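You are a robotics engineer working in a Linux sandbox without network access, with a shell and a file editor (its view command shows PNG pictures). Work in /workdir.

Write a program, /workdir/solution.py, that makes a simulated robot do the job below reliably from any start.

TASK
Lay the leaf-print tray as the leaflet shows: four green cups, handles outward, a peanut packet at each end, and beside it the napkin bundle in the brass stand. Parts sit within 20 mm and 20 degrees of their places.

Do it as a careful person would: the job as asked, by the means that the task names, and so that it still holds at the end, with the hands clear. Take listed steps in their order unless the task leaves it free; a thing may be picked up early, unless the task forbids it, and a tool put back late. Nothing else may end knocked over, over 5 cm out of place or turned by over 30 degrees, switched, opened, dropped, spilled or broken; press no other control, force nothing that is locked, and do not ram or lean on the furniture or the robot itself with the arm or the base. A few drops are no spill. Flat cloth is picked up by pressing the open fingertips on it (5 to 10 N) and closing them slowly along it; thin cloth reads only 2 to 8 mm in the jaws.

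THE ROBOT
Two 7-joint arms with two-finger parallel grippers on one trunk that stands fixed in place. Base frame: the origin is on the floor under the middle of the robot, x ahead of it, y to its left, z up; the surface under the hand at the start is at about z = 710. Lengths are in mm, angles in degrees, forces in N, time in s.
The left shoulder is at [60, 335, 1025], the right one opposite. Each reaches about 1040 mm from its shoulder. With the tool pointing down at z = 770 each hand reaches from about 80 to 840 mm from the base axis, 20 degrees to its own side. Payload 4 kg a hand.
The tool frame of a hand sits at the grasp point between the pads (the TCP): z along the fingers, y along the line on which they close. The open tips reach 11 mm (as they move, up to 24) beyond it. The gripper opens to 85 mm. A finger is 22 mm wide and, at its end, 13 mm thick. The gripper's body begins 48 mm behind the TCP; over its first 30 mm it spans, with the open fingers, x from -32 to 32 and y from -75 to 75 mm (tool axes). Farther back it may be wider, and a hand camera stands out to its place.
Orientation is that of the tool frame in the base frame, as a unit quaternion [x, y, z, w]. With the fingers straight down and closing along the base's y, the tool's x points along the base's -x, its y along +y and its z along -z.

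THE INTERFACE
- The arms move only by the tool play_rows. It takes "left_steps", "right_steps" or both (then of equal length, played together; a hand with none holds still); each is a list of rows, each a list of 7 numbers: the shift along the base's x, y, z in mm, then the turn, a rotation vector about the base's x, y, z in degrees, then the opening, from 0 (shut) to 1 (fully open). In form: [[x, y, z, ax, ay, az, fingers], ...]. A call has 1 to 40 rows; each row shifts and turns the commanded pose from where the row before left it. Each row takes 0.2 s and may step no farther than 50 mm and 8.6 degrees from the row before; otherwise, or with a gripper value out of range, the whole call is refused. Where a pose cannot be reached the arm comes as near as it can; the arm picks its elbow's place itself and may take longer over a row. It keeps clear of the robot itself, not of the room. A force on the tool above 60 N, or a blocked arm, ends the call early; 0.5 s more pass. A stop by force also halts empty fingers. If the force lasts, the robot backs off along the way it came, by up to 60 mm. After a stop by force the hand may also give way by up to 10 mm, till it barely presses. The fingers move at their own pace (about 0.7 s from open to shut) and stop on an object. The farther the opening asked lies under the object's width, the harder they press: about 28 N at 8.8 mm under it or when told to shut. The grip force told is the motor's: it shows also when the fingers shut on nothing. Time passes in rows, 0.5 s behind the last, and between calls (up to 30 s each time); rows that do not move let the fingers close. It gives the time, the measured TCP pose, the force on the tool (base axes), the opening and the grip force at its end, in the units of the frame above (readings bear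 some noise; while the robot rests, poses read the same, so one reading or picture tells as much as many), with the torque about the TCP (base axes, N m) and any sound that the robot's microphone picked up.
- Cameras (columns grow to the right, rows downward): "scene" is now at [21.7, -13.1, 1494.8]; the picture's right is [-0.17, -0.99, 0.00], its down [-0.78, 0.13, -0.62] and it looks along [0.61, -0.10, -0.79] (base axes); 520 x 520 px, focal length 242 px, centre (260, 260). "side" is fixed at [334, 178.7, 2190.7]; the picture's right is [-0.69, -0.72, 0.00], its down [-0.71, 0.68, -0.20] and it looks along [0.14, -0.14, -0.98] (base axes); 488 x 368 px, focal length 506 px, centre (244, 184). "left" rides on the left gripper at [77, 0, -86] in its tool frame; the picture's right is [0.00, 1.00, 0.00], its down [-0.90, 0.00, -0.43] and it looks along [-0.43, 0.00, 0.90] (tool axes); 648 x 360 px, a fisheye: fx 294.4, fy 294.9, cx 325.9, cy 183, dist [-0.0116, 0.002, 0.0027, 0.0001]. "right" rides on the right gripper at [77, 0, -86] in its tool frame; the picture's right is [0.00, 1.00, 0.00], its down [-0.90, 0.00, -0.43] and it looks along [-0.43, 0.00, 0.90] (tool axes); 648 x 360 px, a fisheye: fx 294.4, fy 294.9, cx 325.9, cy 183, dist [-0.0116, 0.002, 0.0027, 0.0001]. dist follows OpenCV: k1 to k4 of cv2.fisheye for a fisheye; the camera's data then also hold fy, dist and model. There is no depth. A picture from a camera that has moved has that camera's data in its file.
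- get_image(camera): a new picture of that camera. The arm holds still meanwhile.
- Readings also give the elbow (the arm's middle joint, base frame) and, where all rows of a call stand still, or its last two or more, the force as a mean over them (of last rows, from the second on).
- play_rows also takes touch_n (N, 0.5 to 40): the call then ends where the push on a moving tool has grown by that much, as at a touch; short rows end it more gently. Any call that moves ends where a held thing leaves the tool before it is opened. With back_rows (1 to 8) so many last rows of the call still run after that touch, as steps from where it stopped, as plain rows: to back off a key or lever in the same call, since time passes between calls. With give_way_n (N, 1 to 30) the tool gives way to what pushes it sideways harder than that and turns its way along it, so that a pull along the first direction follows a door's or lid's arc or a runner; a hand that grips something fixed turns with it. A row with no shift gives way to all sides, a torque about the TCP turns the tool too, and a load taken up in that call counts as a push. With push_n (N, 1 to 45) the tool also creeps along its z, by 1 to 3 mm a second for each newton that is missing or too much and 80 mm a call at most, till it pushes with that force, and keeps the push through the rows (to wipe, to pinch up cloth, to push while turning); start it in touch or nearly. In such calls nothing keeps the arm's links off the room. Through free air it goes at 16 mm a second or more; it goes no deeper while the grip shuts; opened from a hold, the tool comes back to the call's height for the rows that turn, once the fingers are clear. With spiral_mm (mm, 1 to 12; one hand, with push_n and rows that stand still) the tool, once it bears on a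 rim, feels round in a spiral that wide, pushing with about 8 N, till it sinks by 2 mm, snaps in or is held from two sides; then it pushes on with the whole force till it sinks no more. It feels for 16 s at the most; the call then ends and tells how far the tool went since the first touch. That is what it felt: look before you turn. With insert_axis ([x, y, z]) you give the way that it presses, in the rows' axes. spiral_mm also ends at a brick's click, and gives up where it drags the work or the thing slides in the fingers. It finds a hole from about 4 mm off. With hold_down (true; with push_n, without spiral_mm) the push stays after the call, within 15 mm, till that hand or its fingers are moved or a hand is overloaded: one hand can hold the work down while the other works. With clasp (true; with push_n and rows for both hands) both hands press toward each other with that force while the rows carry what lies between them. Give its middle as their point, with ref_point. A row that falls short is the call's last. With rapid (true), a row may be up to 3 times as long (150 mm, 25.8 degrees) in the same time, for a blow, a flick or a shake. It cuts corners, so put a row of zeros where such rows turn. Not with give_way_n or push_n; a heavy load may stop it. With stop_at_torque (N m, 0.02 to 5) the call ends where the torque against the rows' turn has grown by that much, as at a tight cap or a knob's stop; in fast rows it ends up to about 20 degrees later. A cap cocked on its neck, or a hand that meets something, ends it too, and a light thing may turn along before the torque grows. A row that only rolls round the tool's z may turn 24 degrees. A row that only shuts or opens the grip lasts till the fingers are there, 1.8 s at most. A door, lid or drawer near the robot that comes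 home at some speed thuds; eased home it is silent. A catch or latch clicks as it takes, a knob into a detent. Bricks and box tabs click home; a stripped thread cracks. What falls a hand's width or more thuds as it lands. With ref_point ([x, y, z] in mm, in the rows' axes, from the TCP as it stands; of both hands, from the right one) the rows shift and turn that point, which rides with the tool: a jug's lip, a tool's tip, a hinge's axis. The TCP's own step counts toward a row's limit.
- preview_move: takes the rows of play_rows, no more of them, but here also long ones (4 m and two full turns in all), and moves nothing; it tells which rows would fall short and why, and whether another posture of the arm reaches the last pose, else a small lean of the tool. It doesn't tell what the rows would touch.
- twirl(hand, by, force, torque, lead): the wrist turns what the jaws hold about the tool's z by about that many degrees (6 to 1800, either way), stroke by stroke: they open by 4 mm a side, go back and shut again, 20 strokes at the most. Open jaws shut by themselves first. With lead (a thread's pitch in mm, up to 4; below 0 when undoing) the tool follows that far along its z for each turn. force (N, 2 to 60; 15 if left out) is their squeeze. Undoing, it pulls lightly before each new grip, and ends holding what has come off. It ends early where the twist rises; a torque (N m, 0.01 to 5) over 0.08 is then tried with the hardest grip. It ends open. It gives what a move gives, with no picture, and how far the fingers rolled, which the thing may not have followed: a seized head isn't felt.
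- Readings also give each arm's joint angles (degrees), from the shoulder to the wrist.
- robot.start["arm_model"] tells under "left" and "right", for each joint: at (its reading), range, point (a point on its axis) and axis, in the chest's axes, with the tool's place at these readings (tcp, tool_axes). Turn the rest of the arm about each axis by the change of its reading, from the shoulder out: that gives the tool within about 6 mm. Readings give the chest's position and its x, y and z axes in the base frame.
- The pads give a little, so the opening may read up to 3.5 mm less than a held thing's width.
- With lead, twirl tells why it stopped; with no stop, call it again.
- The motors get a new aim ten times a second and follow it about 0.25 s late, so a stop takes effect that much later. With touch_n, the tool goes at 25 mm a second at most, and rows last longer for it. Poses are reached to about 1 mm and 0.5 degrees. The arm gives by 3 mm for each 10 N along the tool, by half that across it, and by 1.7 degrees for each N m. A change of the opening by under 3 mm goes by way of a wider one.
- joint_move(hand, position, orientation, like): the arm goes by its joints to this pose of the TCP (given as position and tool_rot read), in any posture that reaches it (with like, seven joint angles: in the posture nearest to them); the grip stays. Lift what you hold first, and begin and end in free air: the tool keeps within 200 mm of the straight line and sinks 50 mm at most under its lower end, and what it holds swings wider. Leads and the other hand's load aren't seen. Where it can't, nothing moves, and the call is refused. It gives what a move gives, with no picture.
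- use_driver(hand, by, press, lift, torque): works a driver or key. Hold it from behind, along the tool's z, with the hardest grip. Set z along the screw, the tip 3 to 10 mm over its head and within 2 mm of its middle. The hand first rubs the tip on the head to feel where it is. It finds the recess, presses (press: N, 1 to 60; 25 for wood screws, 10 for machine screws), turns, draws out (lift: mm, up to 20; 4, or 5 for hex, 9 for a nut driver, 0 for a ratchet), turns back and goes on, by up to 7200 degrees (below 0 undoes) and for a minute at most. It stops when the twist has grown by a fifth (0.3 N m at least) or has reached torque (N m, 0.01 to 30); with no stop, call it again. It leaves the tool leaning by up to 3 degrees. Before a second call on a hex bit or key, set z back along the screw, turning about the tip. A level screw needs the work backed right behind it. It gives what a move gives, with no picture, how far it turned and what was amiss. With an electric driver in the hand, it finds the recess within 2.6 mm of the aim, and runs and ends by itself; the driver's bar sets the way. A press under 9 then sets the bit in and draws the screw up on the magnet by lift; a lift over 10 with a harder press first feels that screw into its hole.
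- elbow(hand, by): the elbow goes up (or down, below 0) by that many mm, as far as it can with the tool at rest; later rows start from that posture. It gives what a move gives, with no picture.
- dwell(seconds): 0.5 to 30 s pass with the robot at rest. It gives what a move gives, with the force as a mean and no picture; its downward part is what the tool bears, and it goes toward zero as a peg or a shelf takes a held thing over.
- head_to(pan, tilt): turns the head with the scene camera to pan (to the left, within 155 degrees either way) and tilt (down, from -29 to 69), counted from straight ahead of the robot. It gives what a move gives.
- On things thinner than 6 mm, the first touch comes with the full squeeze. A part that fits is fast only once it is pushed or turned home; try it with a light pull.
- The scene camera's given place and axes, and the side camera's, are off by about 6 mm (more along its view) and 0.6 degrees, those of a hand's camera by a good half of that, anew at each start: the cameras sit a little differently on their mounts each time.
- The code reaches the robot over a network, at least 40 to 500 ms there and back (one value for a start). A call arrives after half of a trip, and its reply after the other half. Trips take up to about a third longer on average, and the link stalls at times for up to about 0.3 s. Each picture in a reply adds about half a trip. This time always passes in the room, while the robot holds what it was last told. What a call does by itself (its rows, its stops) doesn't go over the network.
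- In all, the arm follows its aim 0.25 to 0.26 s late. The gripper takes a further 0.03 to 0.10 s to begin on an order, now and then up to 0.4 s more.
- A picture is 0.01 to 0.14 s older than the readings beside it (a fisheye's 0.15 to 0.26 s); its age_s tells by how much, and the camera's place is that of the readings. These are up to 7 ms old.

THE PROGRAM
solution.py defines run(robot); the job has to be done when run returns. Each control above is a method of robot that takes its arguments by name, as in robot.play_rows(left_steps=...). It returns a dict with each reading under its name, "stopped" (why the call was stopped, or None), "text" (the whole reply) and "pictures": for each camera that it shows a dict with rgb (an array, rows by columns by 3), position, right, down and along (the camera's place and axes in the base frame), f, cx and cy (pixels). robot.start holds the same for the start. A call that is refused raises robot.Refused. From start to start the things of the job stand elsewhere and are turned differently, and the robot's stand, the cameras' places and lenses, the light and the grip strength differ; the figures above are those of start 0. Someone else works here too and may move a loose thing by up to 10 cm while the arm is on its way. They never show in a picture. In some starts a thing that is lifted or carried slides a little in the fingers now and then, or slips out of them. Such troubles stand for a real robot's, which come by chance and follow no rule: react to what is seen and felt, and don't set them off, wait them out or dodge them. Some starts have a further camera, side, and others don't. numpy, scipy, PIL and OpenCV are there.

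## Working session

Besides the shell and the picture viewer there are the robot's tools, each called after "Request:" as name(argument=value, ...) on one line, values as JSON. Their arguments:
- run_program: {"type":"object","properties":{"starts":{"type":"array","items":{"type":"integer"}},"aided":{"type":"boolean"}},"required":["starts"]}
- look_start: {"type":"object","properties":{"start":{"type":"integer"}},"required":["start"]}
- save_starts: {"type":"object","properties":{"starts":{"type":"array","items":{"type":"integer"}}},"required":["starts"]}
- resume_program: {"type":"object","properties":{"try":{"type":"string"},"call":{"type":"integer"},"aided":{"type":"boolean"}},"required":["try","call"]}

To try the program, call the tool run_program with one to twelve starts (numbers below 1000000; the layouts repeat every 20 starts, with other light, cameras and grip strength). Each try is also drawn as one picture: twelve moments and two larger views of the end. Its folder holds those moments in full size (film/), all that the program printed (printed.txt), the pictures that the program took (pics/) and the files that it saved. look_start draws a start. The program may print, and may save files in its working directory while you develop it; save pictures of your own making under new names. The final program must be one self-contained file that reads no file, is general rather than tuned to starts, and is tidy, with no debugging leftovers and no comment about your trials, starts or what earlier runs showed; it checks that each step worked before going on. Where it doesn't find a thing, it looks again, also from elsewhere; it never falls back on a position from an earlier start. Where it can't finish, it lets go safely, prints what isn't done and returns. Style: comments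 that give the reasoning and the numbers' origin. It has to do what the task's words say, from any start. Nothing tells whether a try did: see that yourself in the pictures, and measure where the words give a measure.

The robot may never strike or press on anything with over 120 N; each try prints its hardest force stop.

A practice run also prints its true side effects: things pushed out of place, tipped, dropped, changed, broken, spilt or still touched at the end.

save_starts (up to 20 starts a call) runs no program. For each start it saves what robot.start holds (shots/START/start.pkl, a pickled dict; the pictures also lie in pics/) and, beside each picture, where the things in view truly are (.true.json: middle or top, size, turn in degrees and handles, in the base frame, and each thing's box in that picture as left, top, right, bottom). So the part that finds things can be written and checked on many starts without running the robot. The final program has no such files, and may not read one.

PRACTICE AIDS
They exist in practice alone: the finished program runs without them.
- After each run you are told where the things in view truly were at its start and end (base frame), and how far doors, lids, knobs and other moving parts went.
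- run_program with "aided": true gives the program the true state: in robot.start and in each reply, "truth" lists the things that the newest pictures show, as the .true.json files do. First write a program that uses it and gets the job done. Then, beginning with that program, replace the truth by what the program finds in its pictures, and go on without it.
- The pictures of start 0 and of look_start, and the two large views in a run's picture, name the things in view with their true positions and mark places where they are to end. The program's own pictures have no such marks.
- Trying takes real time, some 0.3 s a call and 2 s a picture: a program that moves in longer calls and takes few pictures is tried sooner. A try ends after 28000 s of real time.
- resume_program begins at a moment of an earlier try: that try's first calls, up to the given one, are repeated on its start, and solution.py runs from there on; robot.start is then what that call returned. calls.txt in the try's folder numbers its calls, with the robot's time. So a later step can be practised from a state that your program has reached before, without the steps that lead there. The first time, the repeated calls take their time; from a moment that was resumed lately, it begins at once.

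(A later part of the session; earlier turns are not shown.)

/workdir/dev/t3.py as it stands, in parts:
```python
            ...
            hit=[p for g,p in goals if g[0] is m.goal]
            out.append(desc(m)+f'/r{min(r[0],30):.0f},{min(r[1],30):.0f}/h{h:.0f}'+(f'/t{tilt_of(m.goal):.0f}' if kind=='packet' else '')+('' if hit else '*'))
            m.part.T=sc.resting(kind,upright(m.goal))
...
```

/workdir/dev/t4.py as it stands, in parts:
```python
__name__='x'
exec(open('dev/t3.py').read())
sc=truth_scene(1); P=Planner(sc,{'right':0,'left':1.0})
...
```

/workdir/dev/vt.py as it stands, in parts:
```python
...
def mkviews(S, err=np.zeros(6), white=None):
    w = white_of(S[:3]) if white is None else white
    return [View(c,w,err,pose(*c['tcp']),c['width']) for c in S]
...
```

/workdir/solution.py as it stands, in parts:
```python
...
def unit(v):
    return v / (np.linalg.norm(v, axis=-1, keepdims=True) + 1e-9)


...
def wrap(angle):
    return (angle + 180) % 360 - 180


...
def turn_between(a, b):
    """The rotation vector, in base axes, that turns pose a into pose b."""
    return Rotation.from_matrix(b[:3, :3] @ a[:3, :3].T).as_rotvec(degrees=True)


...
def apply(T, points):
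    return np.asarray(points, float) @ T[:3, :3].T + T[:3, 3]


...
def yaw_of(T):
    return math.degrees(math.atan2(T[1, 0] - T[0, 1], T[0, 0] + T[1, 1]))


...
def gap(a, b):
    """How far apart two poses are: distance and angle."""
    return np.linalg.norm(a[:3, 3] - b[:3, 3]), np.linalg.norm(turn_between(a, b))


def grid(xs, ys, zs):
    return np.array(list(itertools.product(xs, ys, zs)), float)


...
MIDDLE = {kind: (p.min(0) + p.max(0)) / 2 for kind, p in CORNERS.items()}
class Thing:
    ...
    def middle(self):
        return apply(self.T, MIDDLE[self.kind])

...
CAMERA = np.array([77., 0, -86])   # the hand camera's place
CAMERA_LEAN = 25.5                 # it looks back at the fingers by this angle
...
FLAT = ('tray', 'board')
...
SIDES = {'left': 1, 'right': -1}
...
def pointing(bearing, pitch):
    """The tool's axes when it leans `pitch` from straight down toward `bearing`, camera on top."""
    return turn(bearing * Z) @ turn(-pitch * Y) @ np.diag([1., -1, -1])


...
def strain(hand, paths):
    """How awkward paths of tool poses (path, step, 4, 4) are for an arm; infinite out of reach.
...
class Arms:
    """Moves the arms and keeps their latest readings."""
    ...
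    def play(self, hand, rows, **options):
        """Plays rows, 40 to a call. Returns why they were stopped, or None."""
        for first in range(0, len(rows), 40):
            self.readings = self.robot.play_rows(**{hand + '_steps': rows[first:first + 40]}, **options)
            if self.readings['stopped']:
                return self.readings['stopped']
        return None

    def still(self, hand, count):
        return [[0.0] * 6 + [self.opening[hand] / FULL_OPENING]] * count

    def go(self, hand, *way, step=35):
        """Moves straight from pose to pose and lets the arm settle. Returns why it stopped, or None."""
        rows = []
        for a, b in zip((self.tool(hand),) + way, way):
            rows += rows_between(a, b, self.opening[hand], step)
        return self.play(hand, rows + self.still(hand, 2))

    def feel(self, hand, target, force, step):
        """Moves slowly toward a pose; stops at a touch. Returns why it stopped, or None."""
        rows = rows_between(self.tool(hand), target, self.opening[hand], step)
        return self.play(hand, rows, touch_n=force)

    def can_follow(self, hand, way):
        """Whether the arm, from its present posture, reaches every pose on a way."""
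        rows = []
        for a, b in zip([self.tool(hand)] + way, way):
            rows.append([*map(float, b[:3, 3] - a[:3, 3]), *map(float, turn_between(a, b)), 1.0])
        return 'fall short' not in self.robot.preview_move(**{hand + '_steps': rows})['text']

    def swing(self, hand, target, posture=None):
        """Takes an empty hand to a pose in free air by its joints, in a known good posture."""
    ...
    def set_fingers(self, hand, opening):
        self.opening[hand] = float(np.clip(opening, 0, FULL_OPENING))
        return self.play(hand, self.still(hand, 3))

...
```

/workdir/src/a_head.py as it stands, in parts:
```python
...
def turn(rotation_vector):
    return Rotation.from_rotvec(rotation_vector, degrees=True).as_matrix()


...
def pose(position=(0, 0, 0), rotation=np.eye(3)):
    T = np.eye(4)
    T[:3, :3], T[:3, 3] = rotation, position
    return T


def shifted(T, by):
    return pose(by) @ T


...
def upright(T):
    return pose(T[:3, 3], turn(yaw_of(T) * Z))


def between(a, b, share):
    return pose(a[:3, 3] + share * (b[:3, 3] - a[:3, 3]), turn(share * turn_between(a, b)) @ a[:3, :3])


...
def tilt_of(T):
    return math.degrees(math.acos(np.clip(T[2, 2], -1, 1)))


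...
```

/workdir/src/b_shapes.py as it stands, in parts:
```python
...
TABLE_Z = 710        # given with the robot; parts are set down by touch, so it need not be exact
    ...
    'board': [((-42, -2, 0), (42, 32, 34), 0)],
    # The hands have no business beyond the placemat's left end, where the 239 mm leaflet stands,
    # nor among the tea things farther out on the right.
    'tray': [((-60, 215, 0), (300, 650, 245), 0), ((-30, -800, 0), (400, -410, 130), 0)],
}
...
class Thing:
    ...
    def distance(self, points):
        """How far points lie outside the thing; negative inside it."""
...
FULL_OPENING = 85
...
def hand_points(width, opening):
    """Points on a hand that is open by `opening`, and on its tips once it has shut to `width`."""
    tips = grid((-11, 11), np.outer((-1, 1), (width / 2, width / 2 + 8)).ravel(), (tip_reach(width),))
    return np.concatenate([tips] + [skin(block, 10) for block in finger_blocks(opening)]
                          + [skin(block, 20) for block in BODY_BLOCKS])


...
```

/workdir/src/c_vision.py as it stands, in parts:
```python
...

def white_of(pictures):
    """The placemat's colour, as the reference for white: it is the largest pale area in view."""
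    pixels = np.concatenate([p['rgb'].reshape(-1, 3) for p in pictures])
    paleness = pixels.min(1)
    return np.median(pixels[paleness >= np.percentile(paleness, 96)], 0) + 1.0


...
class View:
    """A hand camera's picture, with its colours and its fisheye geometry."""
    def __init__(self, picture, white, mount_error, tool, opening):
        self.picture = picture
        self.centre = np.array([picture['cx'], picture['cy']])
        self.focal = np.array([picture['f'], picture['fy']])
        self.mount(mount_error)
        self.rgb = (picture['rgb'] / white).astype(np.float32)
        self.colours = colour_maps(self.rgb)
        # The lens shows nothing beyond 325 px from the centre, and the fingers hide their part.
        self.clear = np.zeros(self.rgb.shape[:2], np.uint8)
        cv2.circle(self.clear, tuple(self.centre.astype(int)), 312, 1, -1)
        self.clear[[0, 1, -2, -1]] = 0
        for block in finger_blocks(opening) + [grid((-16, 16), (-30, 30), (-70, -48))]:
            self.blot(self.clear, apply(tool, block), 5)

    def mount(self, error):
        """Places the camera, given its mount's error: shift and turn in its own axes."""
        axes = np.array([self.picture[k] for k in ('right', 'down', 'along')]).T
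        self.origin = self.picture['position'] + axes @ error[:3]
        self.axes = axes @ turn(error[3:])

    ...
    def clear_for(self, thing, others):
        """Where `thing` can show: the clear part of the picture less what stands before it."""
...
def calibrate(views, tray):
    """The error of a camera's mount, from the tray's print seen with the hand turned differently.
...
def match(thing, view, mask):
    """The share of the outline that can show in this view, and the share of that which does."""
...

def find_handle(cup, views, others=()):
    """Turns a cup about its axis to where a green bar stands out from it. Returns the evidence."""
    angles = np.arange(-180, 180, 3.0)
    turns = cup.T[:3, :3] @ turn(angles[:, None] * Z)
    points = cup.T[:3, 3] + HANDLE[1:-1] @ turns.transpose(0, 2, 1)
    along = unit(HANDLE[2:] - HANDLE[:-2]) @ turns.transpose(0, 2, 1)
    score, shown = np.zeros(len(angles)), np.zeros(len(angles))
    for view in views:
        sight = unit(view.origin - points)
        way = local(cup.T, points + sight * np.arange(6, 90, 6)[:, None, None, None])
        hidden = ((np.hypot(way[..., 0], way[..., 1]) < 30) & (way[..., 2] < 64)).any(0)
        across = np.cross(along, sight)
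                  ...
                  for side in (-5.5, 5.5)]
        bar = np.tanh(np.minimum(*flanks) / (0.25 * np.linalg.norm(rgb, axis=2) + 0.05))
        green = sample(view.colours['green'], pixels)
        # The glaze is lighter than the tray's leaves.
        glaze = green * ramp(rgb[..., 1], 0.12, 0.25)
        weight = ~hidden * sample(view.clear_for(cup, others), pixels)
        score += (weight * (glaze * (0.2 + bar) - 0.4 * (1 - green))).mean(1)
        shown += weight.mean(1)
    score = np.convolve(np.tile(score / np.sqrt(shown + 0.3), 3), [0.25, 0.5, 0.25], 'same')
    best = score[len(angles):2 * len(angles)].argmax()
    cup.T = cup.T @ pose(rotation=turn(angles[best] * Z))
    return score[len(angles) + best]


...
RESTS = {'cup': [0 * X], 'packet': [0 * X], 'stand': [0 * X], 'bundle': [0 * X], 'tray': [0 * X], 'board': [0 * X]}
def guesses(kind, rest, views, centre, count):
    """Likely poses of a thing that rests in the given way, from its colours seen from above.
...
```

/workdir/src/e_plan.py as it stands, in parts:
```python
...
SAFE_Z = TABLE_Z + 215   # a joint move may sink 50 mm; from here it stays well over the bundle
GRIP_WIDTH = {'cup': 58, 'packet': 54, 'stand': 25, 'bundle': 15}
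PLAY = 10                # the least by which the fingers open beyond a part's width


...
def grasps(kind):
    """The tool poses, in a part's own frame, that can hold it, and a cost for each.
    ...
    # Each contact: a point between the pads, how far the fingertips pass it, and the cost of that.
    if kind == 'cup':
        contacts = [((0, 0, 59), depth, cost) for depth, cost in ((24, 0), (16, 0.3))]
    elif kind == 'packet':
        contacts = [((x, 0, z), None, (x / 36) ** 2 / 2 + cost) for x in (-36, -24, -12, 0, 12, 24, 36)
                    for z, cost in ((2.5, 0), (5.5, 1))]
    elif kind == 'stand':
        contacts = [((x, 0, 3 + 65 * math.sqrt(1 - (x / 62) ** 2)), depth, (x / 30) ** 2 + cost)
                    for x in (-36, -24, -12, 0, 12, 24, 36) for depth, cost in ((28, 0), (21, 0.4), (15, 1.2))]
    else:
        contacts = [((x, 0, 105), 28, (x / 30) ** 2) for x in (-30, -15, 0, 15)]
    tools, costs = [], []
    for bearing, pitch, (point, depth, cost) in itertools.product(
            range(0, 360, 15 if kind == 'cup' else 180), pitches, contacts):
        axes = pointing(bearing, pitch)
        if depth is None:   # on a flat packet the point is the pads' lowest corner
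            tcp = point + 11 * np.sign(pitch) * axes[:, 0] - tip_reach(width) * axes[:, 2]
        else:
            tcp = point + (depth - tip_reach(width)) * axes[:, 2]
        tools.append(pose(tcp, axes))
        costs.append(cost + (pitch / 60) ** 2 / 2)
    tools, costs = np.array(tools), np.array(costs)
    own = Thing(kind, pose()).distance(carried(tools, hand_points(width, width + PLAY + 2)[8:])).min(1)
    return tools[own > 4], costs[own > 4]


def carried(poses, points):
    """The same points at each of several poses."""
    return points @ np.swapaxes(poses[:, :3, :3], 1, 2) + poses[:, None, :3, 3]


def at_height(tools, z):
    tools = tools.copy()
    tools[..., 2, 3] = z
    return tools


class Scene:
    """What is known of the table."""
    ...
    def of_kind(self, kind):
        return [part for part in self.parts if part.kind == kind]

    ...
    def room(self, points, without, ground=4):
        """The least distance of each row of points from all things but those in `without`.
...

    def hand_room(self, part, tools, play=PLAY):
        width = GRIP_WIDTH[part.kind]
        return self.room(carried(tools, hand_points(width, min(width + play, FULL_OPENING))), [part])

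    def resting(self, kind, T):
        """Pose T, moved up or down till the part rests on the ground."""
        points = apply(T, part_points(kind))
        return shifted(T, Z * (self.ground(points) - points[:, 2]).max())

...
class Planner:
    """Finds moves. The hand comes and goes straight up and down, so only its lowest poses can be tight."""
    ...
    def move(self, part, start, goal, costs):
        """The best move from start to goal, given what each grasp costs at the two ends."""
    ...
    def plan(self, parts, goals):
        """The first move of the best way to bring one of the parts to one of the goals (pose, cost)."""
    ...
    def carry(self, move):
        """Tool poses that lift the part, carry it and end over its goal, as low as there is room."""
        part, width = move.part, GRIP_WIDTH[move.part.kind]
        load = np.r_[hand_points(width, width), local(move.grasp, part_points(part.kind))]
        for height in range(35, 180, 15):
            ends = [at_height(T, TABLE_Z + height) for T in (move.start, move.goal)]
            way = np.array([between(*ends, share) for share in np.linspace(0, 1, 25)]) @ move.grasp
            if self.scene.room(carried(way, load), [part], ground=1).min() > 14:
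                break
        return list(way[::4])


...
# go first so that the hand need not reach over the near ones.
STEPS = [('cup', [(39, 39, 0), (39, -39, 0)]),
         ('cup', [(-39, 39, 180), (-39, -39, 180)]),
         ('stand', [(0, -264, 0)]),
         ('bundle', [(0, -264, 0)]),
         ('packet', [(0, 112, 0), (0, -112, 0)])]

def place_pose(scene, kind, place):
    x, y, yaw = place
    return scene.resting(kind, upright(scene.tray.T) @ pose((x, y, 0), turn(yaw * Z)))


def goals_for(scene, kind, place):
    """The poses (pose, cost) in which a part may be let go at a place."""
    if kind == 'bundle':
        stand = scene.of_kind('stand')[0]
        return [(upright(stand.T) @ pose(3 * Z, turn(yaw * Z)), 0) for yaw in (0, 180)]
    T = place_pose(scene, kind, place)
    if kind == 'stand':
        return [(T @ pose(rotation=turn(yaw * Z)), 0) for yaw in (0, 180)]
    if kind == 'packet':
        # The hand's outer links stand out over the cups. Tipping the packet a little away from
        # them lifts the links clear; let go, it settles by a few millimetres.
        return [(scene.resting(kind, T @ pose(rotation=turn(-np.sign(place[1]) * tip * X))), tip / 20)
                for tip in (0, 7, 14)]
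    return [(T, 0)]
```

```bash
cd /workdir && python3 - <<'E'
s=open('src/b_shapes.py').read()
s=s.replace("""    # The hands have no business beyond the placemat's left end, where the 239 mm leaflet stands,
    # nor among the tea things farther out on the right.
    'tray': [((-60, 215, 0), (300, 650, 245), 0), ((-30, -800, 0), (400, -410, 130), 0)],""",
"""    # The hands have no business beyond the placemat's left end, where the 239 mm leaflet leans back
    # on its easel, nor among the tea things farther out on the right.
    'tray': [((x, 222, 0), (300, 650, z), 0) for x, z in ((0, 90), (50, 170), (95, 245))] + [
        ((-30, -800, 0), (400, -410, 130), 0)],""")
open('src/b_shapes.py','w').write(s)
s=open('src/e_plan.py').read()
s=s.replace("""PLAY = 10                # the least by which the fingers open beyond a part's width
""","""# The least by which the fingers open beyond that. The stand waits close beside the bundle.
PLAY = {'cup': 10, 'packet': 10, 'stand': 7, 'bundle': 10}
""")
s=s.replace("width + PLAY + 2","width + 12")
s=s.replace("""    def hand_room(self, part, tools, play=PLAY):
        width = GRIP_WIDTH[part.kind]
        return self.room(carried(tools, hand_points(width, min(width + play, FULL_OPENING))), [part])""",
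"""    def hand_room(self, part, tools, wider=0):
        width = GRIP_WIDTH[part.kind]
        return self.room(carried(tools, hand_points(width, width + PLAY[part.kind] + wider)), [part])""")
s=s.replace("((28, 0), (21, 0.4), (15, 1.2))","((28, 0), (21, 0.4), (14, 1.2))")
s=s.replace("""        return [(scene.resting(kind, T @ pose(rotation=turn(-np.sign(place[1]) * tip * X))), tip / 20)
                for tip in (0, 7, 14)]""","""        poses = [shifted(scene.resting(kind, T @ pose(rotation=turn(-np.sign(place[1]) * tip * X))), lift * Z)
                 for tip, lift in ((0, 0), (8, 2), (15, 3), (15, 7), (21, 5), (21, 10))]
        return [(goal, (goal[2, 3] - T[2, 3]) / 10) for goal in poses]""")
s=s.replace("""        for height in range(35, 180, 15):
            ends = [at_height(T, TABLE_Z + height) for T in (move.start, move.goal)]
            way = np.array([between(*ends, share) for share in np.linspace(0, 1, 25)]) @ move.grasp
            if self.scene.room(carried(way, load), [part], ground=1).min() > 14:
                break
        return list(way[::4])""","""        level = np.array([between(move.start, move.goal, share) for share in np.linspace(0, 1, 25)])
        ways = [at_height(level, TABLE_Z + height) @ move.grasp for height in range(40, 170, 10)]
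        rooms = [min(self.scene.room(carried(way, load), [part], ground=1).min(), 14) for way in ways]
        return list(ways[np.argmax(rooms)][::4])""")
s=s.replace("""STEPS = [('cup', [(39, 39, 0), (39, -39, 0)]),
         ('cup', [(-39, 39, 180), (-39, -39, 180)]),""","""STEPS = [('cup', [(42, 39, 0), (42, -39, 0)]),
         ('cup', [(-42, 39, 180), (-42, -39, 180)]),""")
s=s.replace("[(0, 112, 0), (0, -112, 0)]","[(0, 114, 0), (0, -114, 0)]")
open('src/e_plan.py','w').write(s)
s=open('dev/t3.py').read()
s=s.replace("f'/t{tilt_of(m.goal):.0f}'","f'/t{tilt_of(m.goal):.0f}d{m.goal[2,3]-714:.0f}'")
open('dev/t3.py','w').write(s)
E
export OMP_NUM_THREADS=1 OPENBLAS_NUM_THREADS=1
(python3 dev/t3.py 0 1 2 3 4 5 6 7 8 9 > tmp/p1.txt &  python3 dev/t3.py 10 11 12 13 14 15 16 17 18 19 > tmp/p2.txt; wait); cat tmp/p1.txt tmp/p2.txt
```

```text
0 [ 762. -172.] 8 13s cup/r/p24/x2/c0.4/r23,30/h50 cup/r/p24/x1/c1.0/r30,10/h50 cup/r/p12/x-1/c0.0/r30,30/h40 cup/r/p12/x-1/c0.3/r30,10/h40 sta/r/p12/x-2/c3.5/r3,30/h130 bun/r/p12/x1/c0.1/r30,10/h90 pac/r/p12/x7/c1.1/r10,9/h90/t8d6 pac/l/p24/x14/c3.1/r10,10/h70/t15d10
1 [ 712. -172.] 8 17s cup/r/p12/x1/c0.0/r30,30/h40 cup/r/p12/x1/c0.6/r30,10/h70 cup/r/p15/x-1/c0.1/r30,18/h40 cup/r/p15/x-1/c0.5/r30,9/h40 sta/r/p0/x-12/c3.5/r4,30/h130 bun/r/p12/x1/c0.1/r30,10/h90 pac/r/p0/x0/c1.1/r10,8/h90/t8d6 pac/r/p15/x5/c2.2/r10,7/h60/t8d6
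2 [812. -72.] 8 28s cup/r/p33/x2/c0.4/r30,30/h40 cup/l/p58/x-2/c2.7/r30,11/h90 cup/r/p24/x-2/c0.1/r30,30/h40 cup/r/p24/x1/c1.2/r30,9/h80 sta/r/p12/x-2/c4.5/r3,30/h130 bun/r/p24/x1/c0.2/r30,10/h90 pac/r/p24/x14/c1.4/r10,10/h90/t15d10 pac/l/p24/x14/c2.5/r30,10/h110/t15d10
3 [ 812. -172.] 8 32s cup/r/p33/x2/c0.5/r30,30/h40 cup/r/p58/x-2/c1.6/r19,11/h40 cup/r/p12/x-1/c0.0/r30,30/h40 cup/r/p12/x-1/c1.0/r30,10/h80 sta/r/p12/x-14/c5.1/r2,30/h130 bun/r/p24/x1/c0.3/r30,10/h90 pac/r/p24/x14/c1.4/r10,10/h90/t15d10 pac/r/p33/x10/c2.5/r10,10/h40/t15d10
4 [ 762. -222.] 8 18s cup/r/p24/x2/c0.2/r30,30/h40 cup/r/p24/x-1/c0.8/r30,9/h90 cup/r/p0/x0/c0.2/r30,30/h40 cup/r/p15/x-1/c0.6/r30,9/h80 sta/r/p12/x-2/c3.5/r3,30/h130 bun/r/p12/x1/c0.1/r30,10/h90 pac/r/p12/x7/c1.1/r10,9/h90/t8d6 pac/r/p24/x14/c1.7/r10,10/h50/t15d10
5 [912. -72.] 8 87s cup/r/p50/x3/c1.3/r18,30/h40 cup/r/p12/x1/c6.2/r30,30/h40* cup/l/p58/x-3/c4.2/r15,5/h60 cup/r/p33/x-2/c0.7/r30,30/h40 cup/l/p50/x2/c1.9/r30,11/h90 sta/r/p58/x-39/c4.7/r3,30/h130 bun/r/p42/x2/c0.6/r30,12/h90 pac/r/p33/x-14/c2.0/r10,13/h90/t21d15 pac/l/p0/x0/c6.7/r10,10/h40/t0d4* pac/l/p33/x-26/c3.5/r10,10/h50/t21d15
6 [ 912. -122.] 8 83s cup/r/p50/x3/c1.9/r30,30/h40 cup/r/p0/x0/c6.6/r30,30/h40* cup/r/p58/x-3/c4.6/r29,2/h90 cup/r/p33/x-2/c0.2/r17,30/h40 cup/r/p33/x1/c4.4/r18,5/h120 sta/r/p58/x-39/c5.1/r3,30/h130 bun/r/p33/x-13/c0.9/r30,11/h90 pac/r/p33/x10/c2.6/r8,10/h90/t15d10 pac/l/p0/x0/c6.8/r10,10/h40/t0d4* pac/l/p42/x-5/c3.1/r10,10/h50/t21d15
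7 [ 762. -172.] 8 12s cup/r/p24/x2/c0.2/r30,30/h40 cup/r/p24/x1/c1.0/r30,10/h40 cup/r/p15/x-1/c0.1/r30,18/h40 cup/r/p15/x-1/c0.5/r30,12/h40 sta/r/p12/x-2/c3.5/r3,30/h130 bun/r/p12/x1/c0.1/r30,10/h90 pac/r/p12/x7/c1.1/r10,9/h90/t8d6 pac/r/p24/x14/c2.8/r10,7/h60/t8d6
8 [862. -72.] 8 31s cup/r/p50/x3/c1.1/r11,30/h90 cup/r/p0/x0/c4.2/r30,30/h40* cup/l/p58/x-2/c2.2/r30,11/h90 cup/r/p24/x-2/c0.1/r23,30/h40 cup/l/p33/x1/c1.8/r14,12/h80 sta/r/p58/x-39/c4.6/r3,30/h130 bun/r/p33/x2/c0.4/r30,11/h90 pac/r/p33/x10/c1.5/r10,10/h90/t15d10 pac/l/p33/x-2/c2.9/r10,15/h50/t21d15
9 [712. -72.] 8 12s cup/r/p12/x1/c0.5/r30,30/h40 cup/l/p24/x1/c1.3/r18,10/h90 cup/r/p15/x-1/c0.1/r22,18/h50 cup/r/p15/x-1/c0.2/r30,10/h40 sta/r/p0/x0/c3.4/r4,30/h130 bun/r/p0/x0/c0.1/r30,12/h90 pac/r/p12/x7/c1.1/r10,9/h90/t8d6 pac/r/p33/x10/c1.5/r30,10/h110/t15d10
10 [ 762. -122.] 8 14s cup/r/p24/x2/c0.3/r30,30/h40 cup/r/p24/x-1/c0.6/r10,13/h40 cup/r/p12/x-1/c0.0/r30,18/h40 cup/r/p12/x-1/c0.4/r30,10/h90 sta/r/p12/x-2/c3.5/r3,30/h130 bun/r/p12/x1/c0.1/r30,10/h90 pac/r/p12/x7/c1.1/r10,9/h90/t8d6 pac/r/p33/x10/c1.5/r10,10/h40/t15d10
11 [ 762. -172.] 8 14s cup/r/p24/x1/c0.4/r30,30/h40 cup/r/p24/x1/c0.7/r10,10/h40 cup/r/p15/x-1/c0.1/r30,18/h110 cup/r/p0/x0/c0.9/r30,14/h40 sta/r/p12/x-2/c3.5/r3,30/h130 bun/r/p12/x1/c0.1/r30,10/h90 pac/r/p12/x7/c1.1/r10,9/h90/t8d6 pac/r/p33/x10/c1.5/r10,10/h40/t15d10
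12 [ 762. -172.] 8 14s cup/r/p24/x2/c0.2/r30,30/h40 cup/r/p24/x-1/c0.9/r10,13/h40 cup/r/p12/x-1/c0.1/r30,28/h40 cup/r/p15/x-1/c0.4/r20,9/h40 sta/r/p12/x-2/c3.5/r3,30/h130 bun/r/p12/x1/c0.1/r30,10/h90 pac/r/p12/x7/c1.1/r10,9/h90/t8d6 pac/r/p24/x14/c1.9/r10,7/h60/t8d6
13 [912. -22.] 8 59s cup/r/p58/x-3/c1.0/r15,30/h40 cup/r/p12/x1/c5.0/r30,30/h40* cup/l/p58/x-2/c3.0/r18,11/h80 cup/r/p33/x-2/c1.3/r30,30/h40 cup/l/p50/x2/c2.8/r30,11/h80 sta/r/p58/x-39/c5.1/r3,30/h130 bun/r/p42/x2/c0.6/r30,12/h90 pac/r/p33/x-14/c2.0/r10,13/h90/t21d15 pac/l/p33/x-14/c3.2/r30,13/h50/t21d15
14 [ 862. -122.] 8 48s cup/r/p58/x3/c0.8/r21,30/h40 cup/r/p0/x0/c4.4/r30,30/h40* cup/l/p58/x-2/c2.4/r27,11/h80 cup/r/p24/x-2/c0.3/r30,24/h40 cup/r/p33/x1/c1.9/r30,10/h80 sta/r/p58/x-39/c4.6/r4,30/h130 bun/r/p33/x2/c0.6/r30,11/h90 pac/r/p33/x10/c1.5/r10,10/h90/t15d10 pac/r/p50/x15/c2.8/r30,11/h110/t21d15
15 [862. -72.] 8 35s cup/r/p58/x4/c0.6/r15,30/h40 cup/l/p50/x-2/c3.4/r10,11/h90 cup/r/p24/x-2/c0.4/r30,24/h40 cup/r/p33/x1/c1.7/r30,10/h80 sta/r/p58/x-39/c4.7/r3,30/h130 bun/r/p33/x2/c0.4/r30,11/h90 pac/r/p33/x10/c1.4/r10,10/h90/t15d10 pac/r/p50/x-45/c3.7/r10,7/h60/t21d15
16 [ 912. -122.] 8 75s cup/r/p58/x4/c1.9/r18,30/h90 cup/r/p58/x-3/c6.1/r30,2/h90 cup/r/p33/x-2/c0.2/r30,30/h40 cup/l/p50/x2/c2.0/r30,11/h90 sta/r/p58/x-39/c4.7/r3,30/h130 bun/r/p33/x-13/c0.9/r30,11/h90 pac/r/p33/x-14/c2.0/r10,13/h90/t21d15 pac/r/p24/x-2/c6.4/r10,10/h50/t0d4* pac/l/p42/x-5/c3.8/r10,10/h90/t21d15
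17 [862. -72.] 8 45s cup/r/p58/x4/c0.7/r13,30/h80 cup/r/p0/x0/c4.3/r30,30/h40* cup/l/p58/x-2/c2.2/r18,11/h90 cup/r/p24/x-2/c0.1/r26,30/h40 cup/r/p33/x1/c3.0/r13,5/h130 sta/r/p58/x-39/c4.5/r4,30/h130 bun/r/p33/x2/c0.3/r30,11/h90 pac/r/p33/x10/c1.5/r10,10/h90/t15d10 pac/r/p33/x14/c5.9/r10,10/h40/t0d4* pac/l/p33/x10/c3.1/r10,10/h70/t15d10
18 [762. -72.] 8 11s cup/r/p24/x2/c0.1/r30,30/h40 cup/r/p24/x-1/c1.8/r30,9/h40 cup/r/p12/x-1/c0.0/r30,30/h40 cup/r/p12/x-1/c0.7/r30,10/h90 sta/r/p12/x-2/c3.5/r3,30/h130 bun/r/p12/x1/c0.1/r30,10/h90 pac/r/p12/x7/c1.1/r10,9/h90/t8d6 pac/l/p12/x-5/c2.3/r10,11/h40/t15d10
19 [ 862. -122.] 8 36s cup/r/p50/x2/c1.0/r30,30/h90 cup/r/p0/x0/c4.6/r30,30/h40* cup/l/p58/x-2/c2.6/r25,11/h80 cup/r/p24/x-2/c0.2/r17,24/h40 cup/r/p33/x1/c3.3/r5,10/h130 sta/r/p58/x-39/c4.6/r3,30/h130 bun/r/p33/x2/c0.6/r30,11/h90 pac/r/p33/x10/c1.6/r10,10/h90/t15d10 pac/r/p50/x-9/c3.3/r10,10/h40/t21d20
```

```bash
cd /workdir && python3 - <<'E'
s=open('src/e_plan.py').read()
s=s.replace("""        level = np.array([between(move.start, move.goal, share) for share in np.linspace(0, 1, 25)])
        ways = [at_height(level, TABLE_Z + height) @ move.grasp for height in range(40, 170, 10)]
        rooms = [min(self.scene.room(carried(way, load), [part], ground=1).min(), 14) for way in ways]
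        return list(ways[np.argmax(rooms)][::4])""","""        ways = [at_height(np.array([move.start, move.goal]), TABLE_Z + height) @ move.grasp
                for height in range(40, 170, 10)]
        rooms = [self.scene.room(carried(np.array([between(*way, s) for s in np.linspace(0, 1, 25)]), load),
                                 [part], ground=1).min() for way in ways]
        return ways[np.minimum(rooms, 14).argmax()]""")
s=s.replace('''"""Tool poses that lift the part, carry it and end over its goal, as low as there is room."""''','''"""The tool's poses over the start and over the goal, as low as leaves 14 mm of room between."""''')
open('src/e_plan.py','w').write(s)

s=open('src/c_vision.py').read()
s=s.replace('''def find_handle(cup, views, others=()):
    """Turns a cup about its axis to where a green bar stands out from it. Returns the evidence."""
    angles = np.arange(-180, 180, 3.0)
''','''def find_handle(cup, views, others=(), within=180):
    """Turns a cup about its axis to where a green bar stands out from it. Returns the evidence."""
    angles = np.arange(-within, within, 3.0)
''')
s=s.replace('''    score = np.convolve(np.tile(score / np.sqrt(shown + 0.3), 3), [0.25, 0.5, 0.25], 'same')
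    best = score[len(angles):2 * len(angles)].argmax()
    cup.T = cup.T @ pose(rotation=turn(angles[best] * Z))
    return score[len(angles) + best]
''','''    score /= np.sqrt(shown + 0.3)
    score = (np.roll(score, 1) + 2 * score + np.roll(score, -1)) / 4
    if score.max() > HANDLE_SEEN:
        cup.T = cup.T @ pose(rotation=turn(angles[score.argmax()] * Z))
    return score.max()


def refine(thing, views, others):
    """Fits a rough guess. A thing that comes out nearly level is taken to stand level."""
    level = (10, 10, 3, 0.01, 0.01, 10)
    if thing.kind in FLAT:
        return fit(fit(thing, views, others, (30, 30, 1, 0.01, 0.01, 8), 20), views, others, level)
    for _ in range(2):
        thing = fit(thing, views, others, (10, 10, 5, 12, 12, 15))
        if thing.quality < SEEN / 2:
            return thing
    if tilt_of(thing.T) < 6:
        thing = fit(Thing(thing.kind, upright(thing.T)), views, others, level, 4)
    return thing
''')
s=s.replace('''def white_of(pictures):''','''SEEN = 0.37          # a thing's outline matches by 0.45 to 0.8 where it is, by under 0.3 elsewhere
HANDLE_SEEN = 0.25


def white_of(pictures):''')
open('src/c_vision.py','w').write(s)
E
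cat > src/f_job.py <<'E'

# ----------------------------------------------------------------------------------------------
# The job
# ----------------------------------------------------------------------------------------------

PARTS = {'bundle': 1, 'cup': 4, 'stand': 1, 'packet': 2}   # the tallest first: they hide the others
HOVER_Z = TABLE_Z + 150    # at this height the open fingers are over everything

# Looks at the table, in the tray's frame: the point looked at, the camera's offset from it and the
# hand's bearing. The first four differ widely in bearing, which the calibration needs; the others
# cover the strip between the tray and the robot.
TRAY_LOOKS = [((0, 0), (-120, 50, 370), 15), ((0, -130), (-120, -20, 370), 10),
              ((0, 0), (-150, -60, 350), 80), ((-30, 0), (-140, 0, 350), -55)]
BOARD_LOOKS = [((-290, 240), (-60, -30, 400), 15), ((-300, 30), (-60, -40, 400), 10),
               ((-300, -170), (-60, 0, 400), 0)]
# Where something is missing, the same is seen from other sides and the area is widened.
OTHER_LOOKS = [((-280, 330), (-20, 20, 380), 45), ((-330, 100), (40, 0, 380), 50),
               ((-330, -250), (40, 0, 380), -30), ((-100, -300), (-60, -60, 380), -10),
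               ((0, 60), (-40, 0, 370), 30)]


class Setback(Exception):
    """Something is not as expected. The program then looks again and goes on from what it sees."""


def viewpoint(hand, point, offset, bearing):
    """A tool pose in reach from which the camera, about at point + offset, looks at the point."""
    tools, costs = [], []
    for shift in grid(range(-120, 121, 40), (-80, 0, 80), (-30, 0, 30)):
        for change in range(-45, 46, 15):
            ahead = -(offset + shift) @ turn((bearing + change) * Z)
            # The point goes 10 degrees above the picture's middle, away from the fingers.
            axes = pointing(bearing + change, math.degrees(math.atan2(ahead[0], -ahead[2])) + CAMERA_LEAN - 10)
            tools.append(pose(point + offset + shift - axes @ CAMERA, axes))
            costs.append(np.linalg.norm(shift) / 60 + abs(change) / 20)
    tools = np.array(tools)
    return tools[np.argmin(costs + strain(hand, tools[:, None])[0] + 99 * (tools[:, 2, 3] < SAFE_Z + 30))]


def miss(kind, T, place):
    """How far a pose is from a place, in mm or degrees, whichever is more."""
    yaw = wrap(yaw_of(T) - yaw_of(place))
    if kind != 'cup':   # the other parts are the same either way round
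        yaw = wrap(2 * yaw) / 2
    return max(np.linalg.norm(apply(T, MIDDLE[kind]) - apply(place, MIDDLE[kind])), abs(yaw), tilt_of(T))


class Job:
    def __init__(self, robot):
        self.robot, self.arms, self.scene = robot, Arms(robot), Scene()
        self.planner = Planner(self.scene, {'right': 0, 'left': 1})
        self.white, self.mount_error = {}, {}   # for each hand's camera

    # -- Getting about ---------------------------------------------------------------------------

    def rise(self, hand):
        tool = self.arms.tool(hand)
        if tool[2, 3] < SAFE_Z - 10:
            self.arms.go(hand, at_height(tool, SAFE_Z))

    def park(self, hand):
        rest = pose((380, 520 * SIDES[hand], 1020), pointing(0, 10))
        if gap(self.arms.tool(hand), rest)[0] > 20:
            self.rise(hand)
            self.arms.swing(hand, rest)

    def travel(self, hand, target, posture=None):
        """Takes an empty hand to a pose above everything, with the other hand out of its way."""
        self.park('left' if hand == 'right' else 'right')
        self.rise(hand)
        return self.arms.swing(hand, target, posture)

    # -- Looking ---------------------------------------------------------------------------------

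    def picture(self, hand):
        picture = self.robot.get_image(camera=hand)['pictures'][hand]
        if hand not in self.white:
            self.white[hand] = white_of(picture['rgb'])
        return View(picture, self.white[hand], self.mount_error.get(hand, np.zeros(6)),
                    self.arms.tool(hand), self.arms.width(hand))

    def look(self, hand, frame, looks):
        views = []
        for point, offset, bearing in looks:
            target = viewpoint(hand, apply(frame, (*point, 0)), frame[:3, :3] @ offset, bearing + yaw_of(frame))
            self.travel(hand, target)
            self.arms.set_fingers(hand, FULL_OPENING)   # the arm also settles meanwhile
            views.append(self.picture(hand))
        return views

    def find_tray(self):
        """Looks over the table for the tray: straight ahead, then to either side."""
        for y in (-100, 150, -350):
            views = self.look('right', pose((750, y, TABLE_Z)), [((0, 0), (-170, -30, 440), 10)])
            for guess in guesses('tray', 0 * Z, views, (750, y), 3):
                tray = refine(guess, views, ())
                if tray.quality > SEEN:
                    return tray
            self.white.clear()   # the placemat may not have been in that picture
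        return None

    def look_at_tray(self, hand):
        """Takes the looks at the tray. The first time, they also calibrate that hand's camera."""
        if hand in self.mount_error:
            return self.look(hand, upright(self.scene.tray.T), TRAY_LOOKS[:2])
        side = -SIDES[hand]
        views = self.look(hand, upright(self.scene.tray.T),
                          [((x, y * side), (dx, dy * side, dz), bearing * side)
                           for (x, y), (dx, dy, dz), bearing in TRAY_LOOKS])
        error = calibrate(views, self.scene.tray)
        if error is not None:
            self.mount_error[hand] = error
        return views

    def recognise(self, views):
        """Finds the tray, the board and the parts in a set of views. Returns whether all are there."""
        scene = self.scene
        centre = apply(scene.tray.T, (-170, 0, 0))[:2]
        old, found = scene.things, []
        for kind, count in {**PARTS, 'tray': 1, 'board': 1}.items():
            tries = [thing for thing in old if thing.kind == kind]
            for rest in RESTS[kind]:
                tries += guesses(kind, rest, views, centre, 2 * count + 1)
            fits = sorted((refine(thing, views, found) for thing in tries), key=lambda thing: -thing.quality)
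            chosen = []
            for thing in fits:
                apart = all(other.distance(thing.middle) > 8 for other in chosen)
                if thing.quality > SEEN and len(chosen) < count and apart:
                    chosen.append(thing)
            found += chosen
        scene.parts = [refine(thing, views, [other for other in found if other is not thing])
                       for thing in found if thing.kind in PARTS]
        handles = [find_handle(cup, views, scene.parts) > HANDLE_SEEN for cup in scene.of_kind('cup')]
        for thing in found:
            if thing.kind in FLAT:
                setattr(scene, thing.kind, thing)
        return len(found) == sum(PARTS.values()) + 2 and all(handles)

    def survey(self):
        """Looks at the whole table anew."""
        views = self.look_at_tray('right') + self.look('right', upright(self.scene.tray.T), BOARD_LOOKS)
        if not self.recognise(views):
            self.recognise(views + self.look('right', upright(self.scene.tray.T), OTHER_LOOKS))

    def check_surroundings(self, view, part):
        """Makes sure that what should show in a view, apart from the given part, is where it was."""
        for thing in self.scene.things:
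            if thing is not part and np.linalg.norm(thing.middle[:2] - part.middle[:2]) < 200:
                share = match(thing, view, view.clear_for(thing, self.scene.parts))[0]
                if share > 0.5:
                    seen = fit(thing, [view], self.scene.parts, (2, 2, 1, 1, 1, 2), 4)
                    if seen.quality < SEEN / 2 or gap(seen.T, thing.T)[0] > 7:
                        raise Setback(f'the {thing.kind} is not where it was')

    def look_closely(self, hand, part, doubt):
        """Corrects a part's pose from one picture."""
        view = self.picture(hand)
        seen = fit(part, [view], self.scene.parts, doubt, 2 * doubt[0])
        if seen.quality < SEEN:
            raise Setback(f'the {part.kind} is not where it should be')
        part.T = seen.T
        if part.kind == 'cup':
            find_handle(part, [view], self.scene.parts, 30)
        return view

    # -- Handling --------------------------------------------------------------------------------

    def roomy_opening(self, part, tool, most):
        """The widest opening, up to `most` more than the least, that costs the hand no room it needs."""
        needed = min(self.scene.hand_room(part, tool[None])[0] - 0.5, 8)
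        wider = next(w for w in range(most, -1, -2) if self.scene.hand_room(part, tool[None], w)[0] > needed)
        return GRIP_WIDTH[part.kind] + PLAY[part.kind] + wider

    def check_grip(self, hand, part):
        if abs(self.arms.width(hand) - GRIP_WIDTH[part.kind]) > 7:
            raise Setback(f'the fingers read {self.arms.width(hand):.0f} mm: no good hold of the {part.kind}')

    def pick(self, move):
        arms, hand, part = self.arms, move.hand, move.part
        tool = move.start @ move.grasp
        if not (self.travel(hand, at_height(tool, SAFE_Z), move.posture)
                and arms.can_follow(hand, [tool, *self.planner.carry(move), move.goal @ move.grasp])):
            raise Setback('the arm cannot follow the plan')
        arms.opening[hand] = FULL_OPENING
        arms.go(hand, at_height(tool, max(HOVER_Z, tool[2, 3] + 60)))
        self.check_surroundings(self.look_closely(hand, part, (3, 3, 1, 1, 1, 3)), part)
        if gap(part.T, move.start)[0] > 6:
            raise Setback(f'the {part.kind} has moved')
        move.start = part.T
        tool = move.start @ move.grasp
        # The fingers slide down along the part's sides, also where it leans.
        up = unit(Z - tool[2, 1] * tool[:3, 1])
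        arms.opening[hand] = self.roomy_opening(part, tool, 14)
        arms.go(hand, shifted(tool, 45 * up))
        if arms.feel(hand, tool, 4, 4) and gap(arms.tool(hand), tool)[0] > 3:
            raise Setback(f'the hand met something on its way to the {part.kind}')
        arms.play(hand, arms.still(hand, 1))
        # The fingers press hardest from 9 mm under a part's width.
        arms.set_fingers(hand, GRIP_WIDTH[part.kind] - 14)
        self.check_grip(hand, part)

    def carry(self, move):
        """Carries the part over its goal and sees how it now sits in the hand."""
        arms, hand, part = self.arms, move.hand, move.part
        lifted, over = self.planner.carry(move)
        stopped = arms.go(hand, lifted, step=15) or arms.go(hand, over, step=30)
        self.check_grip(hand, part)
        if stopped:
            raise Setback(f'the {part.kind} was stopped on its way')
        part.T = arms.tool(hand) @ np.linalg.inv(move.grasp)
        view = self.look_closely(hand, part, (4, 4, 4, 8, 8, 5))
        self.check_surroundings(view, part)
        move.grasp = np.linalg.inv(part.T) @ arms.tool(hand)

    def set_down(self, move):
        arms, hand, part = self.arms, move.hand, move.part
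        tool = move.goal @ move.grasp
        arms.go(hand, at_height(tool, arms.tool(hand)[2, 3]), step=10)
        rests = move.goal[2, 3] - self.scene.resting(part.kind, move.goal)[2, 3] < 1 or part.kind == 'bundle'
        # The last stretch goes at 6 mm/s: the arm stops 0.25 s late and gives 3 mm for each 10 N.
        touched = arms.feel(hand, shifted(tool, 7 * Z), 3, 4) or arms.feel(hand, shifted(tool, -6 * Z * rests), 2.5, 1.2)
        if touched and arms.tool(hand)[2, 3] > tool[2, 3] + 6:
            raise Setback(f'the {part.kind} met something above its place')
        self.check_grip(hand, part)
        part.T = move.goal if part.kind == 'bundle' else self.scene.resting(part.kind, upright(move.goal))
        arms.set_fingers(hand, self.roomy_opening(part, arms.tool(hand), 6))
        tool = arms.tool(hand)
        arms.go(hand, at_height(tool, max(HOVER_Z, tool[2, 3] + 60)), step=12)
        arms.set_fingers(hand, FULL_OPENING)
        self.look_closely(hand, part, (5, 5, 1, 1, 1, 8))

    def recover(self, hand):
        arms = self.arms
        arms.set_fingers(hand, arms.width(hand) + 10)
        self.rise(hand)

    # -- The whole -------------------------------------------------------------------------------

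    def open_steps(self, tolerance):
        """The steps that are not done, as (kind, open places), and the parts that are not in place."""
        steps, loose = [], list(self.scene.parts)
        for kind, places in STEPS:
            empty = []
            for place in places:
                T = place_pose(self.scene, kind, place)
                there = [part for part in loose if part.kind == kind and miss(kind, part.T, T) < tolerance]
                if there:
                    loose.remove(there[0])
                else:
                    empty.append(place)
            if empty:
                steps.append((kind, empty))
        return steps, loose

    def next_move(self):
        steps, loose = self.open_steps(11)
        for kind, places in steps:
            # The right hand does most, so left places are best filled before right ones.
            goals = [(T, cost + 1.5 * (kind == 'cup' and place != places[0])) for place in places
                     for T, cost in goals_for(self.scene, kind, place)]
            return self.planner.plan([part for part in loose if part.kind == kind], goals)
        return None

    def lay_tray(self):
        self.scene.tray = self.find_tray()
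        self.survey()
        fresh = True
        for _ in range(25):
            move = self.next_move()
            if not move:
                if fresh:
                    return
                self.survey()
                fresh = True
                continue
            fresh = False
            try:
                if move.hand not in self.mount_error:
                    self.look_at_tray(move.hand)
                self.pick(move)
                self.carry(move)
                self.set_down(move)
            except Setback as setback:
                print('Looking again:', setback)
                self.planner.failed.append(move)
                self.recover(move.hand)
                self.survey()
                fresh = True


def run(robot):
    job = Job(robot)
    job.lay_tray()
    for hand in SIDES:
        job.park(hand)
    print(job.open_steps(17)[0])
E
python3 - <<'E'
s=open('/workdir/src/c_vision.py').read()
s=s.replace('''def white_of(pictures):''','''def white_of(rgb):''').replace("""    pixels = np.concatenate([p['rgb'].reshape(-1, 3) for p in pictures])
""","""    pixels = rgb.reshape(-1, 3)
""")
s=s.replace("""        self.mount(mount_error)
        self.rgb""","""        self.mount(mount_error)
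        self.rgb""")
open('/workdir/src/c_vision.py','w').write(s)
s=open('/workdir/dev/vt.py').read()
s=s.replace("white_of(S[:3])","white_of(S[0]['rgb'])")
open('/workdir/dev/vt.py','w').write(s)
E
cat > dev/wrap.py <<'E'

# ---- development wrapper: logs and records, changes nothing
import pickle, time, traceback
np.set_printoptions(precision=1, suppress=True, linewidth=200)
NAMES={'green cup':'cup','peanut packet':'packet','brass napkin stand':'stand','napkin bundle':'bundle','leaf-print serving tray':'tray','snack board':'board'}
SHOTS=[]; LOG=open('log.txt','w'); JOB=[]
def log(*a): print(f"[{JOB[0].arms.readings['clock']:.0f} p{len(SHOTS)-1}]",*a,file=LOG,flush=True)
def vs_truth(th, shots):
    c=[t for s in shots for t in (s['truth'] or []) if NAMES.get(t['name'])==th.kind and 'centre' in t]
    if not c: return ''
    bc=apply(th.T,{'cup':(10,0,31.5),'packet':(0,0,9.5),'stand':(0,0,34),'bundle':(0,0,52.5),'tray':(0,0,8.5),'board':(0,0,17)}[th.kind])
    t=min(c,key=lambda t:np.linalg.norm(bc-t['centre']))
    dy=wrap(yaw_of(th.T)-t.get('yaw',0)-(90 if th.kind in('packet','tray','board') else 0))
    if th.kind in('stand','bundle','tray','board'): dy=wrap(2*dy)/2
    return f"err {bc-t['centre']} yaw {dy:.0f} truetilt {t.get('tilt')}"
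class Spy:
    def __init__(s, r): s.r=r; s.start=r.start; s.Refused=r.Refused
    def __getattr__(s, n):
        f=getattr(s.r,n)
        def g(**k):
            try: out=f(**k)
            except s.Refused as e: log('REFUSED',n,str(e)[:200]); raise
            if n=='get_image':
                h=k['camera']; J=JOB[0]; t=J.arms.tool(h)
                SHOTS.append(dict(out['pictures'][h],hand=h,truth=out.get('truth'),tcp=(t[:3,3],t[:3,:3]),width=J.arms.width(h),things=[(x.kind,x.T.copy()) for x in J.scene.things]))
            elif n=='preview_move':
                if 'fall short' in out['text']: log('preview',out['text'][:300])
            elif out.get('stopped'):
                h='left' if 'left_steps' in k or k.get('hand')=='left' else 'right'
                log('   stop',n,out['stopped'][:110],np.array(out[h+'_position']),np.array(out[h+'_force']))
            if n not in('get_image','preview_move'):
                for l in out['text'].split('\n'):
                    if 'sound' in l or 'heard' in l or 'short' in l: log('   text',l[:200])
            return out
        return g
def after(cls,name,fn):
    old=getattr(cls,name)
    def new(self,*a,**k):
        t0=time.process_time()
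        try: out=old(self,*a,**k)
        except Setback as e: log('SETBACK in',name,e); raise
        fn(self,out,time.process_time()-t0,*a); return out
    setattr(cls,name,new)
def _rec(J,out,dt,views):
    log('recognise',out,f'{dt:.0f}s',J.mount_error)
    for t in J.scene.things: log('    ',t,f'q{t.quality:.2f}',vs_truth(t,SHOTS[-len(views):]))
after(Job,'recognise',_rec)
def _mv(J,m,dt):
    if m:
        tool=m.start@m.grasp
        log(f'MOVE {m.part} -> {m.goal[:3,3]} yaw {yaw_of(m.goal):.0f} tip {tilt_of(m.goal):.0f} | {m.hand} pitch {180-tilt_of(tool):.0f} tcp {m.grasp[:3,3]} cost {m.cost:.1f} room {J.scene.hand_room(m.part,np.array([tool,m.goal@m.grasp]))} {dt:.0f}s')
after(Job,'next_move',_mv)
_fit=fit; LASTQ=[0]
def fit(*a,**k):
    r=_fit(*a,**k); LASTQ[0]=r.quality; return r
after(Job,'look_closely',lambda J,o,dt,h,p,d: log('   close',p,f'q{LASTQ[0]:.2f}',vs_truth(p,SHOTS[-1:])))
after(Job,'check_grip',lambda J,o,dt,h,p: log('   grip',J.arms.width(h),J.arms.readings[h+'_finger_force'],np.array(J.arms.readings[h+'_force']),J.arms.readings[h+'_moment']))
def _carry(J,o,dt,m):
    g=grasps(m.part.kind)[0][m.index]; a,b=np.linalg.inv(g),np.linalg.inv(m.grasp)
    log('   in hand: shift',apply(b,g[:3,3]),'turn',turn_between(a,b))
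after(Job,'carry',_carry)
_init=Job.__init__
def init(self,r): _init(self,r); JOB.append(self)
Job.__init__=init
_run=run
def run(robot):
    try: _run(Spy(robot))
    except Exception: print(traceback.format_exc()[-900:])
    finally:
        J=JOB[0]
        pickle.dump(dict(shots=SHOTS,white=J.white,mount=J.mount_error),open('rec.pkl','wb'))
        print('clock',J.arms.readings['clock'],'pics',len(SHOTS))
E
cat src/*.py dev/wrap.py > solution.py && python3 -c "import solution" ; rm -f log.txt
```

```text
(no output)
```

Request:
run_program(starts=[1], aided=true)

```text
start 1: the program ran to its end; ended at 1692 s after 692 calls; force stops 0; side effects: none; picture: runs/010_start1/film.png
truly, at the start (base frame, mm): green cup middle [464.0, -227.0, 750.0], turned -133.0 degrees; green cup middle [476.0, -373.0, 750.0], turned 49.0 degrees; green cup middle [365.0, -265.0, 750.0], turned 74.0 degrees; green cup middle [326.0, -382.0, 747.0], turned -87.0 degrees; peanut packet middle [396.0, 135.0, 728.0], turned 120.0 degrees; peanut packet middle [451.0, 28.0, 728.0], turned -94.0 degrees; brass napkin stand middle [449.0, -42.0, 752.0], turned -2.0 degrees; napkin bundle middle [446.0, -100.0, 770.0], turned -2.0 degrees; snack board middle [446.0, -115.0, 727.0], turned -92.0 degrees; leaflet middle [821.0, 225.0, 830.0], turned -91.0 degrees; placemat middle [708.0, -174.0, 710.0]; leaf-print serving tray middle [712.0, -172.0, 720.0], turned -88.0 degrees; teaspoon middle [650.0, -525.0, 717.0], turned 5.0 degrees; teaspoon middle [655.0, -575.0, 717.0], turned -4.0 degrees
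truly, at the end (base frame, mm): green cup middle [475.0, -224.0, 750.0], turned 173.0 degrees; green cup middle [764.0, -115.0, 746.0], turned 60.0 degrees; green cup middle [365.0, -265.0, 750.0], turned 74.0 degrees; green cup middle [326.0, -382.0, 747.0], turned -87.0 degrees; peanut packet middle [396.0, 135.0, 728.0], turned 120.0 degrees; peanut packet middle [451.0, 28.0, 728.0], turned -94.0 degrees; brass napkin stand middle [449.0, -42.0, 752.0], turned -2.0 degrees; napkin bundle middle [446.0, -100.0, 770.0], turned -2.0 degrees; paper napkin middle [627.0, 611.0, 742.0]; paper napkin middle [632.0, 602.0, 743.0]; paper napkin middle [631.0, 614.0, 743.0]; zip bag middle [640.0, 613.0, 739.0]; snack packet middle [661.0, 527.0, 743.0], turned 89.0 degrees; napkin holder middle [621.0, 654.0, 727.0], turned 39.0 degrees; snack packet middle [661.0, 526.0, 724.0], turned 90.0 degrees; teaspoon middle [650.0, -525.0, 717.0], turned 5.0 degrees
Looking again: the cup met something above its place
Looking again: the fingers read 44 mm: no good hold of the cup
Looking again: the fingers read 44 mm: no good hold of the cup
Looking again: the cup met something above its place
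Looking again: the cup met something above its place
Looking again: the hand met something on its way to the cup
Looking again: the cup met something above its place
Looking again: the cup met something above its place
Looking again: the cup met something above its place
Looking again: the cup met something above its place
Looking again: the cup met something above its place
Looking again: the hand met something on its way to the cup
Looking again: the cup met something above its place
Looking again: the cup met something above its place
Looking again: the cup met something above its place
Looking again: the cup met something above its place
Looking again: the cup met something above its place
Looking again: the cup met something above its place
Looking again: the cup met something above its place
[('cup', [(42, 39, 0), (42, -39, 0)]), ('cup', [(-42, 39, 180), (-42, -39, 180)]), ('stand', [(0, -264, 0)]), ('bundle', [(0, -264, 0)]), ('packet', [(0, 114, 0), (0, -114, 0)])]
clock 1692.3 pics 155
```

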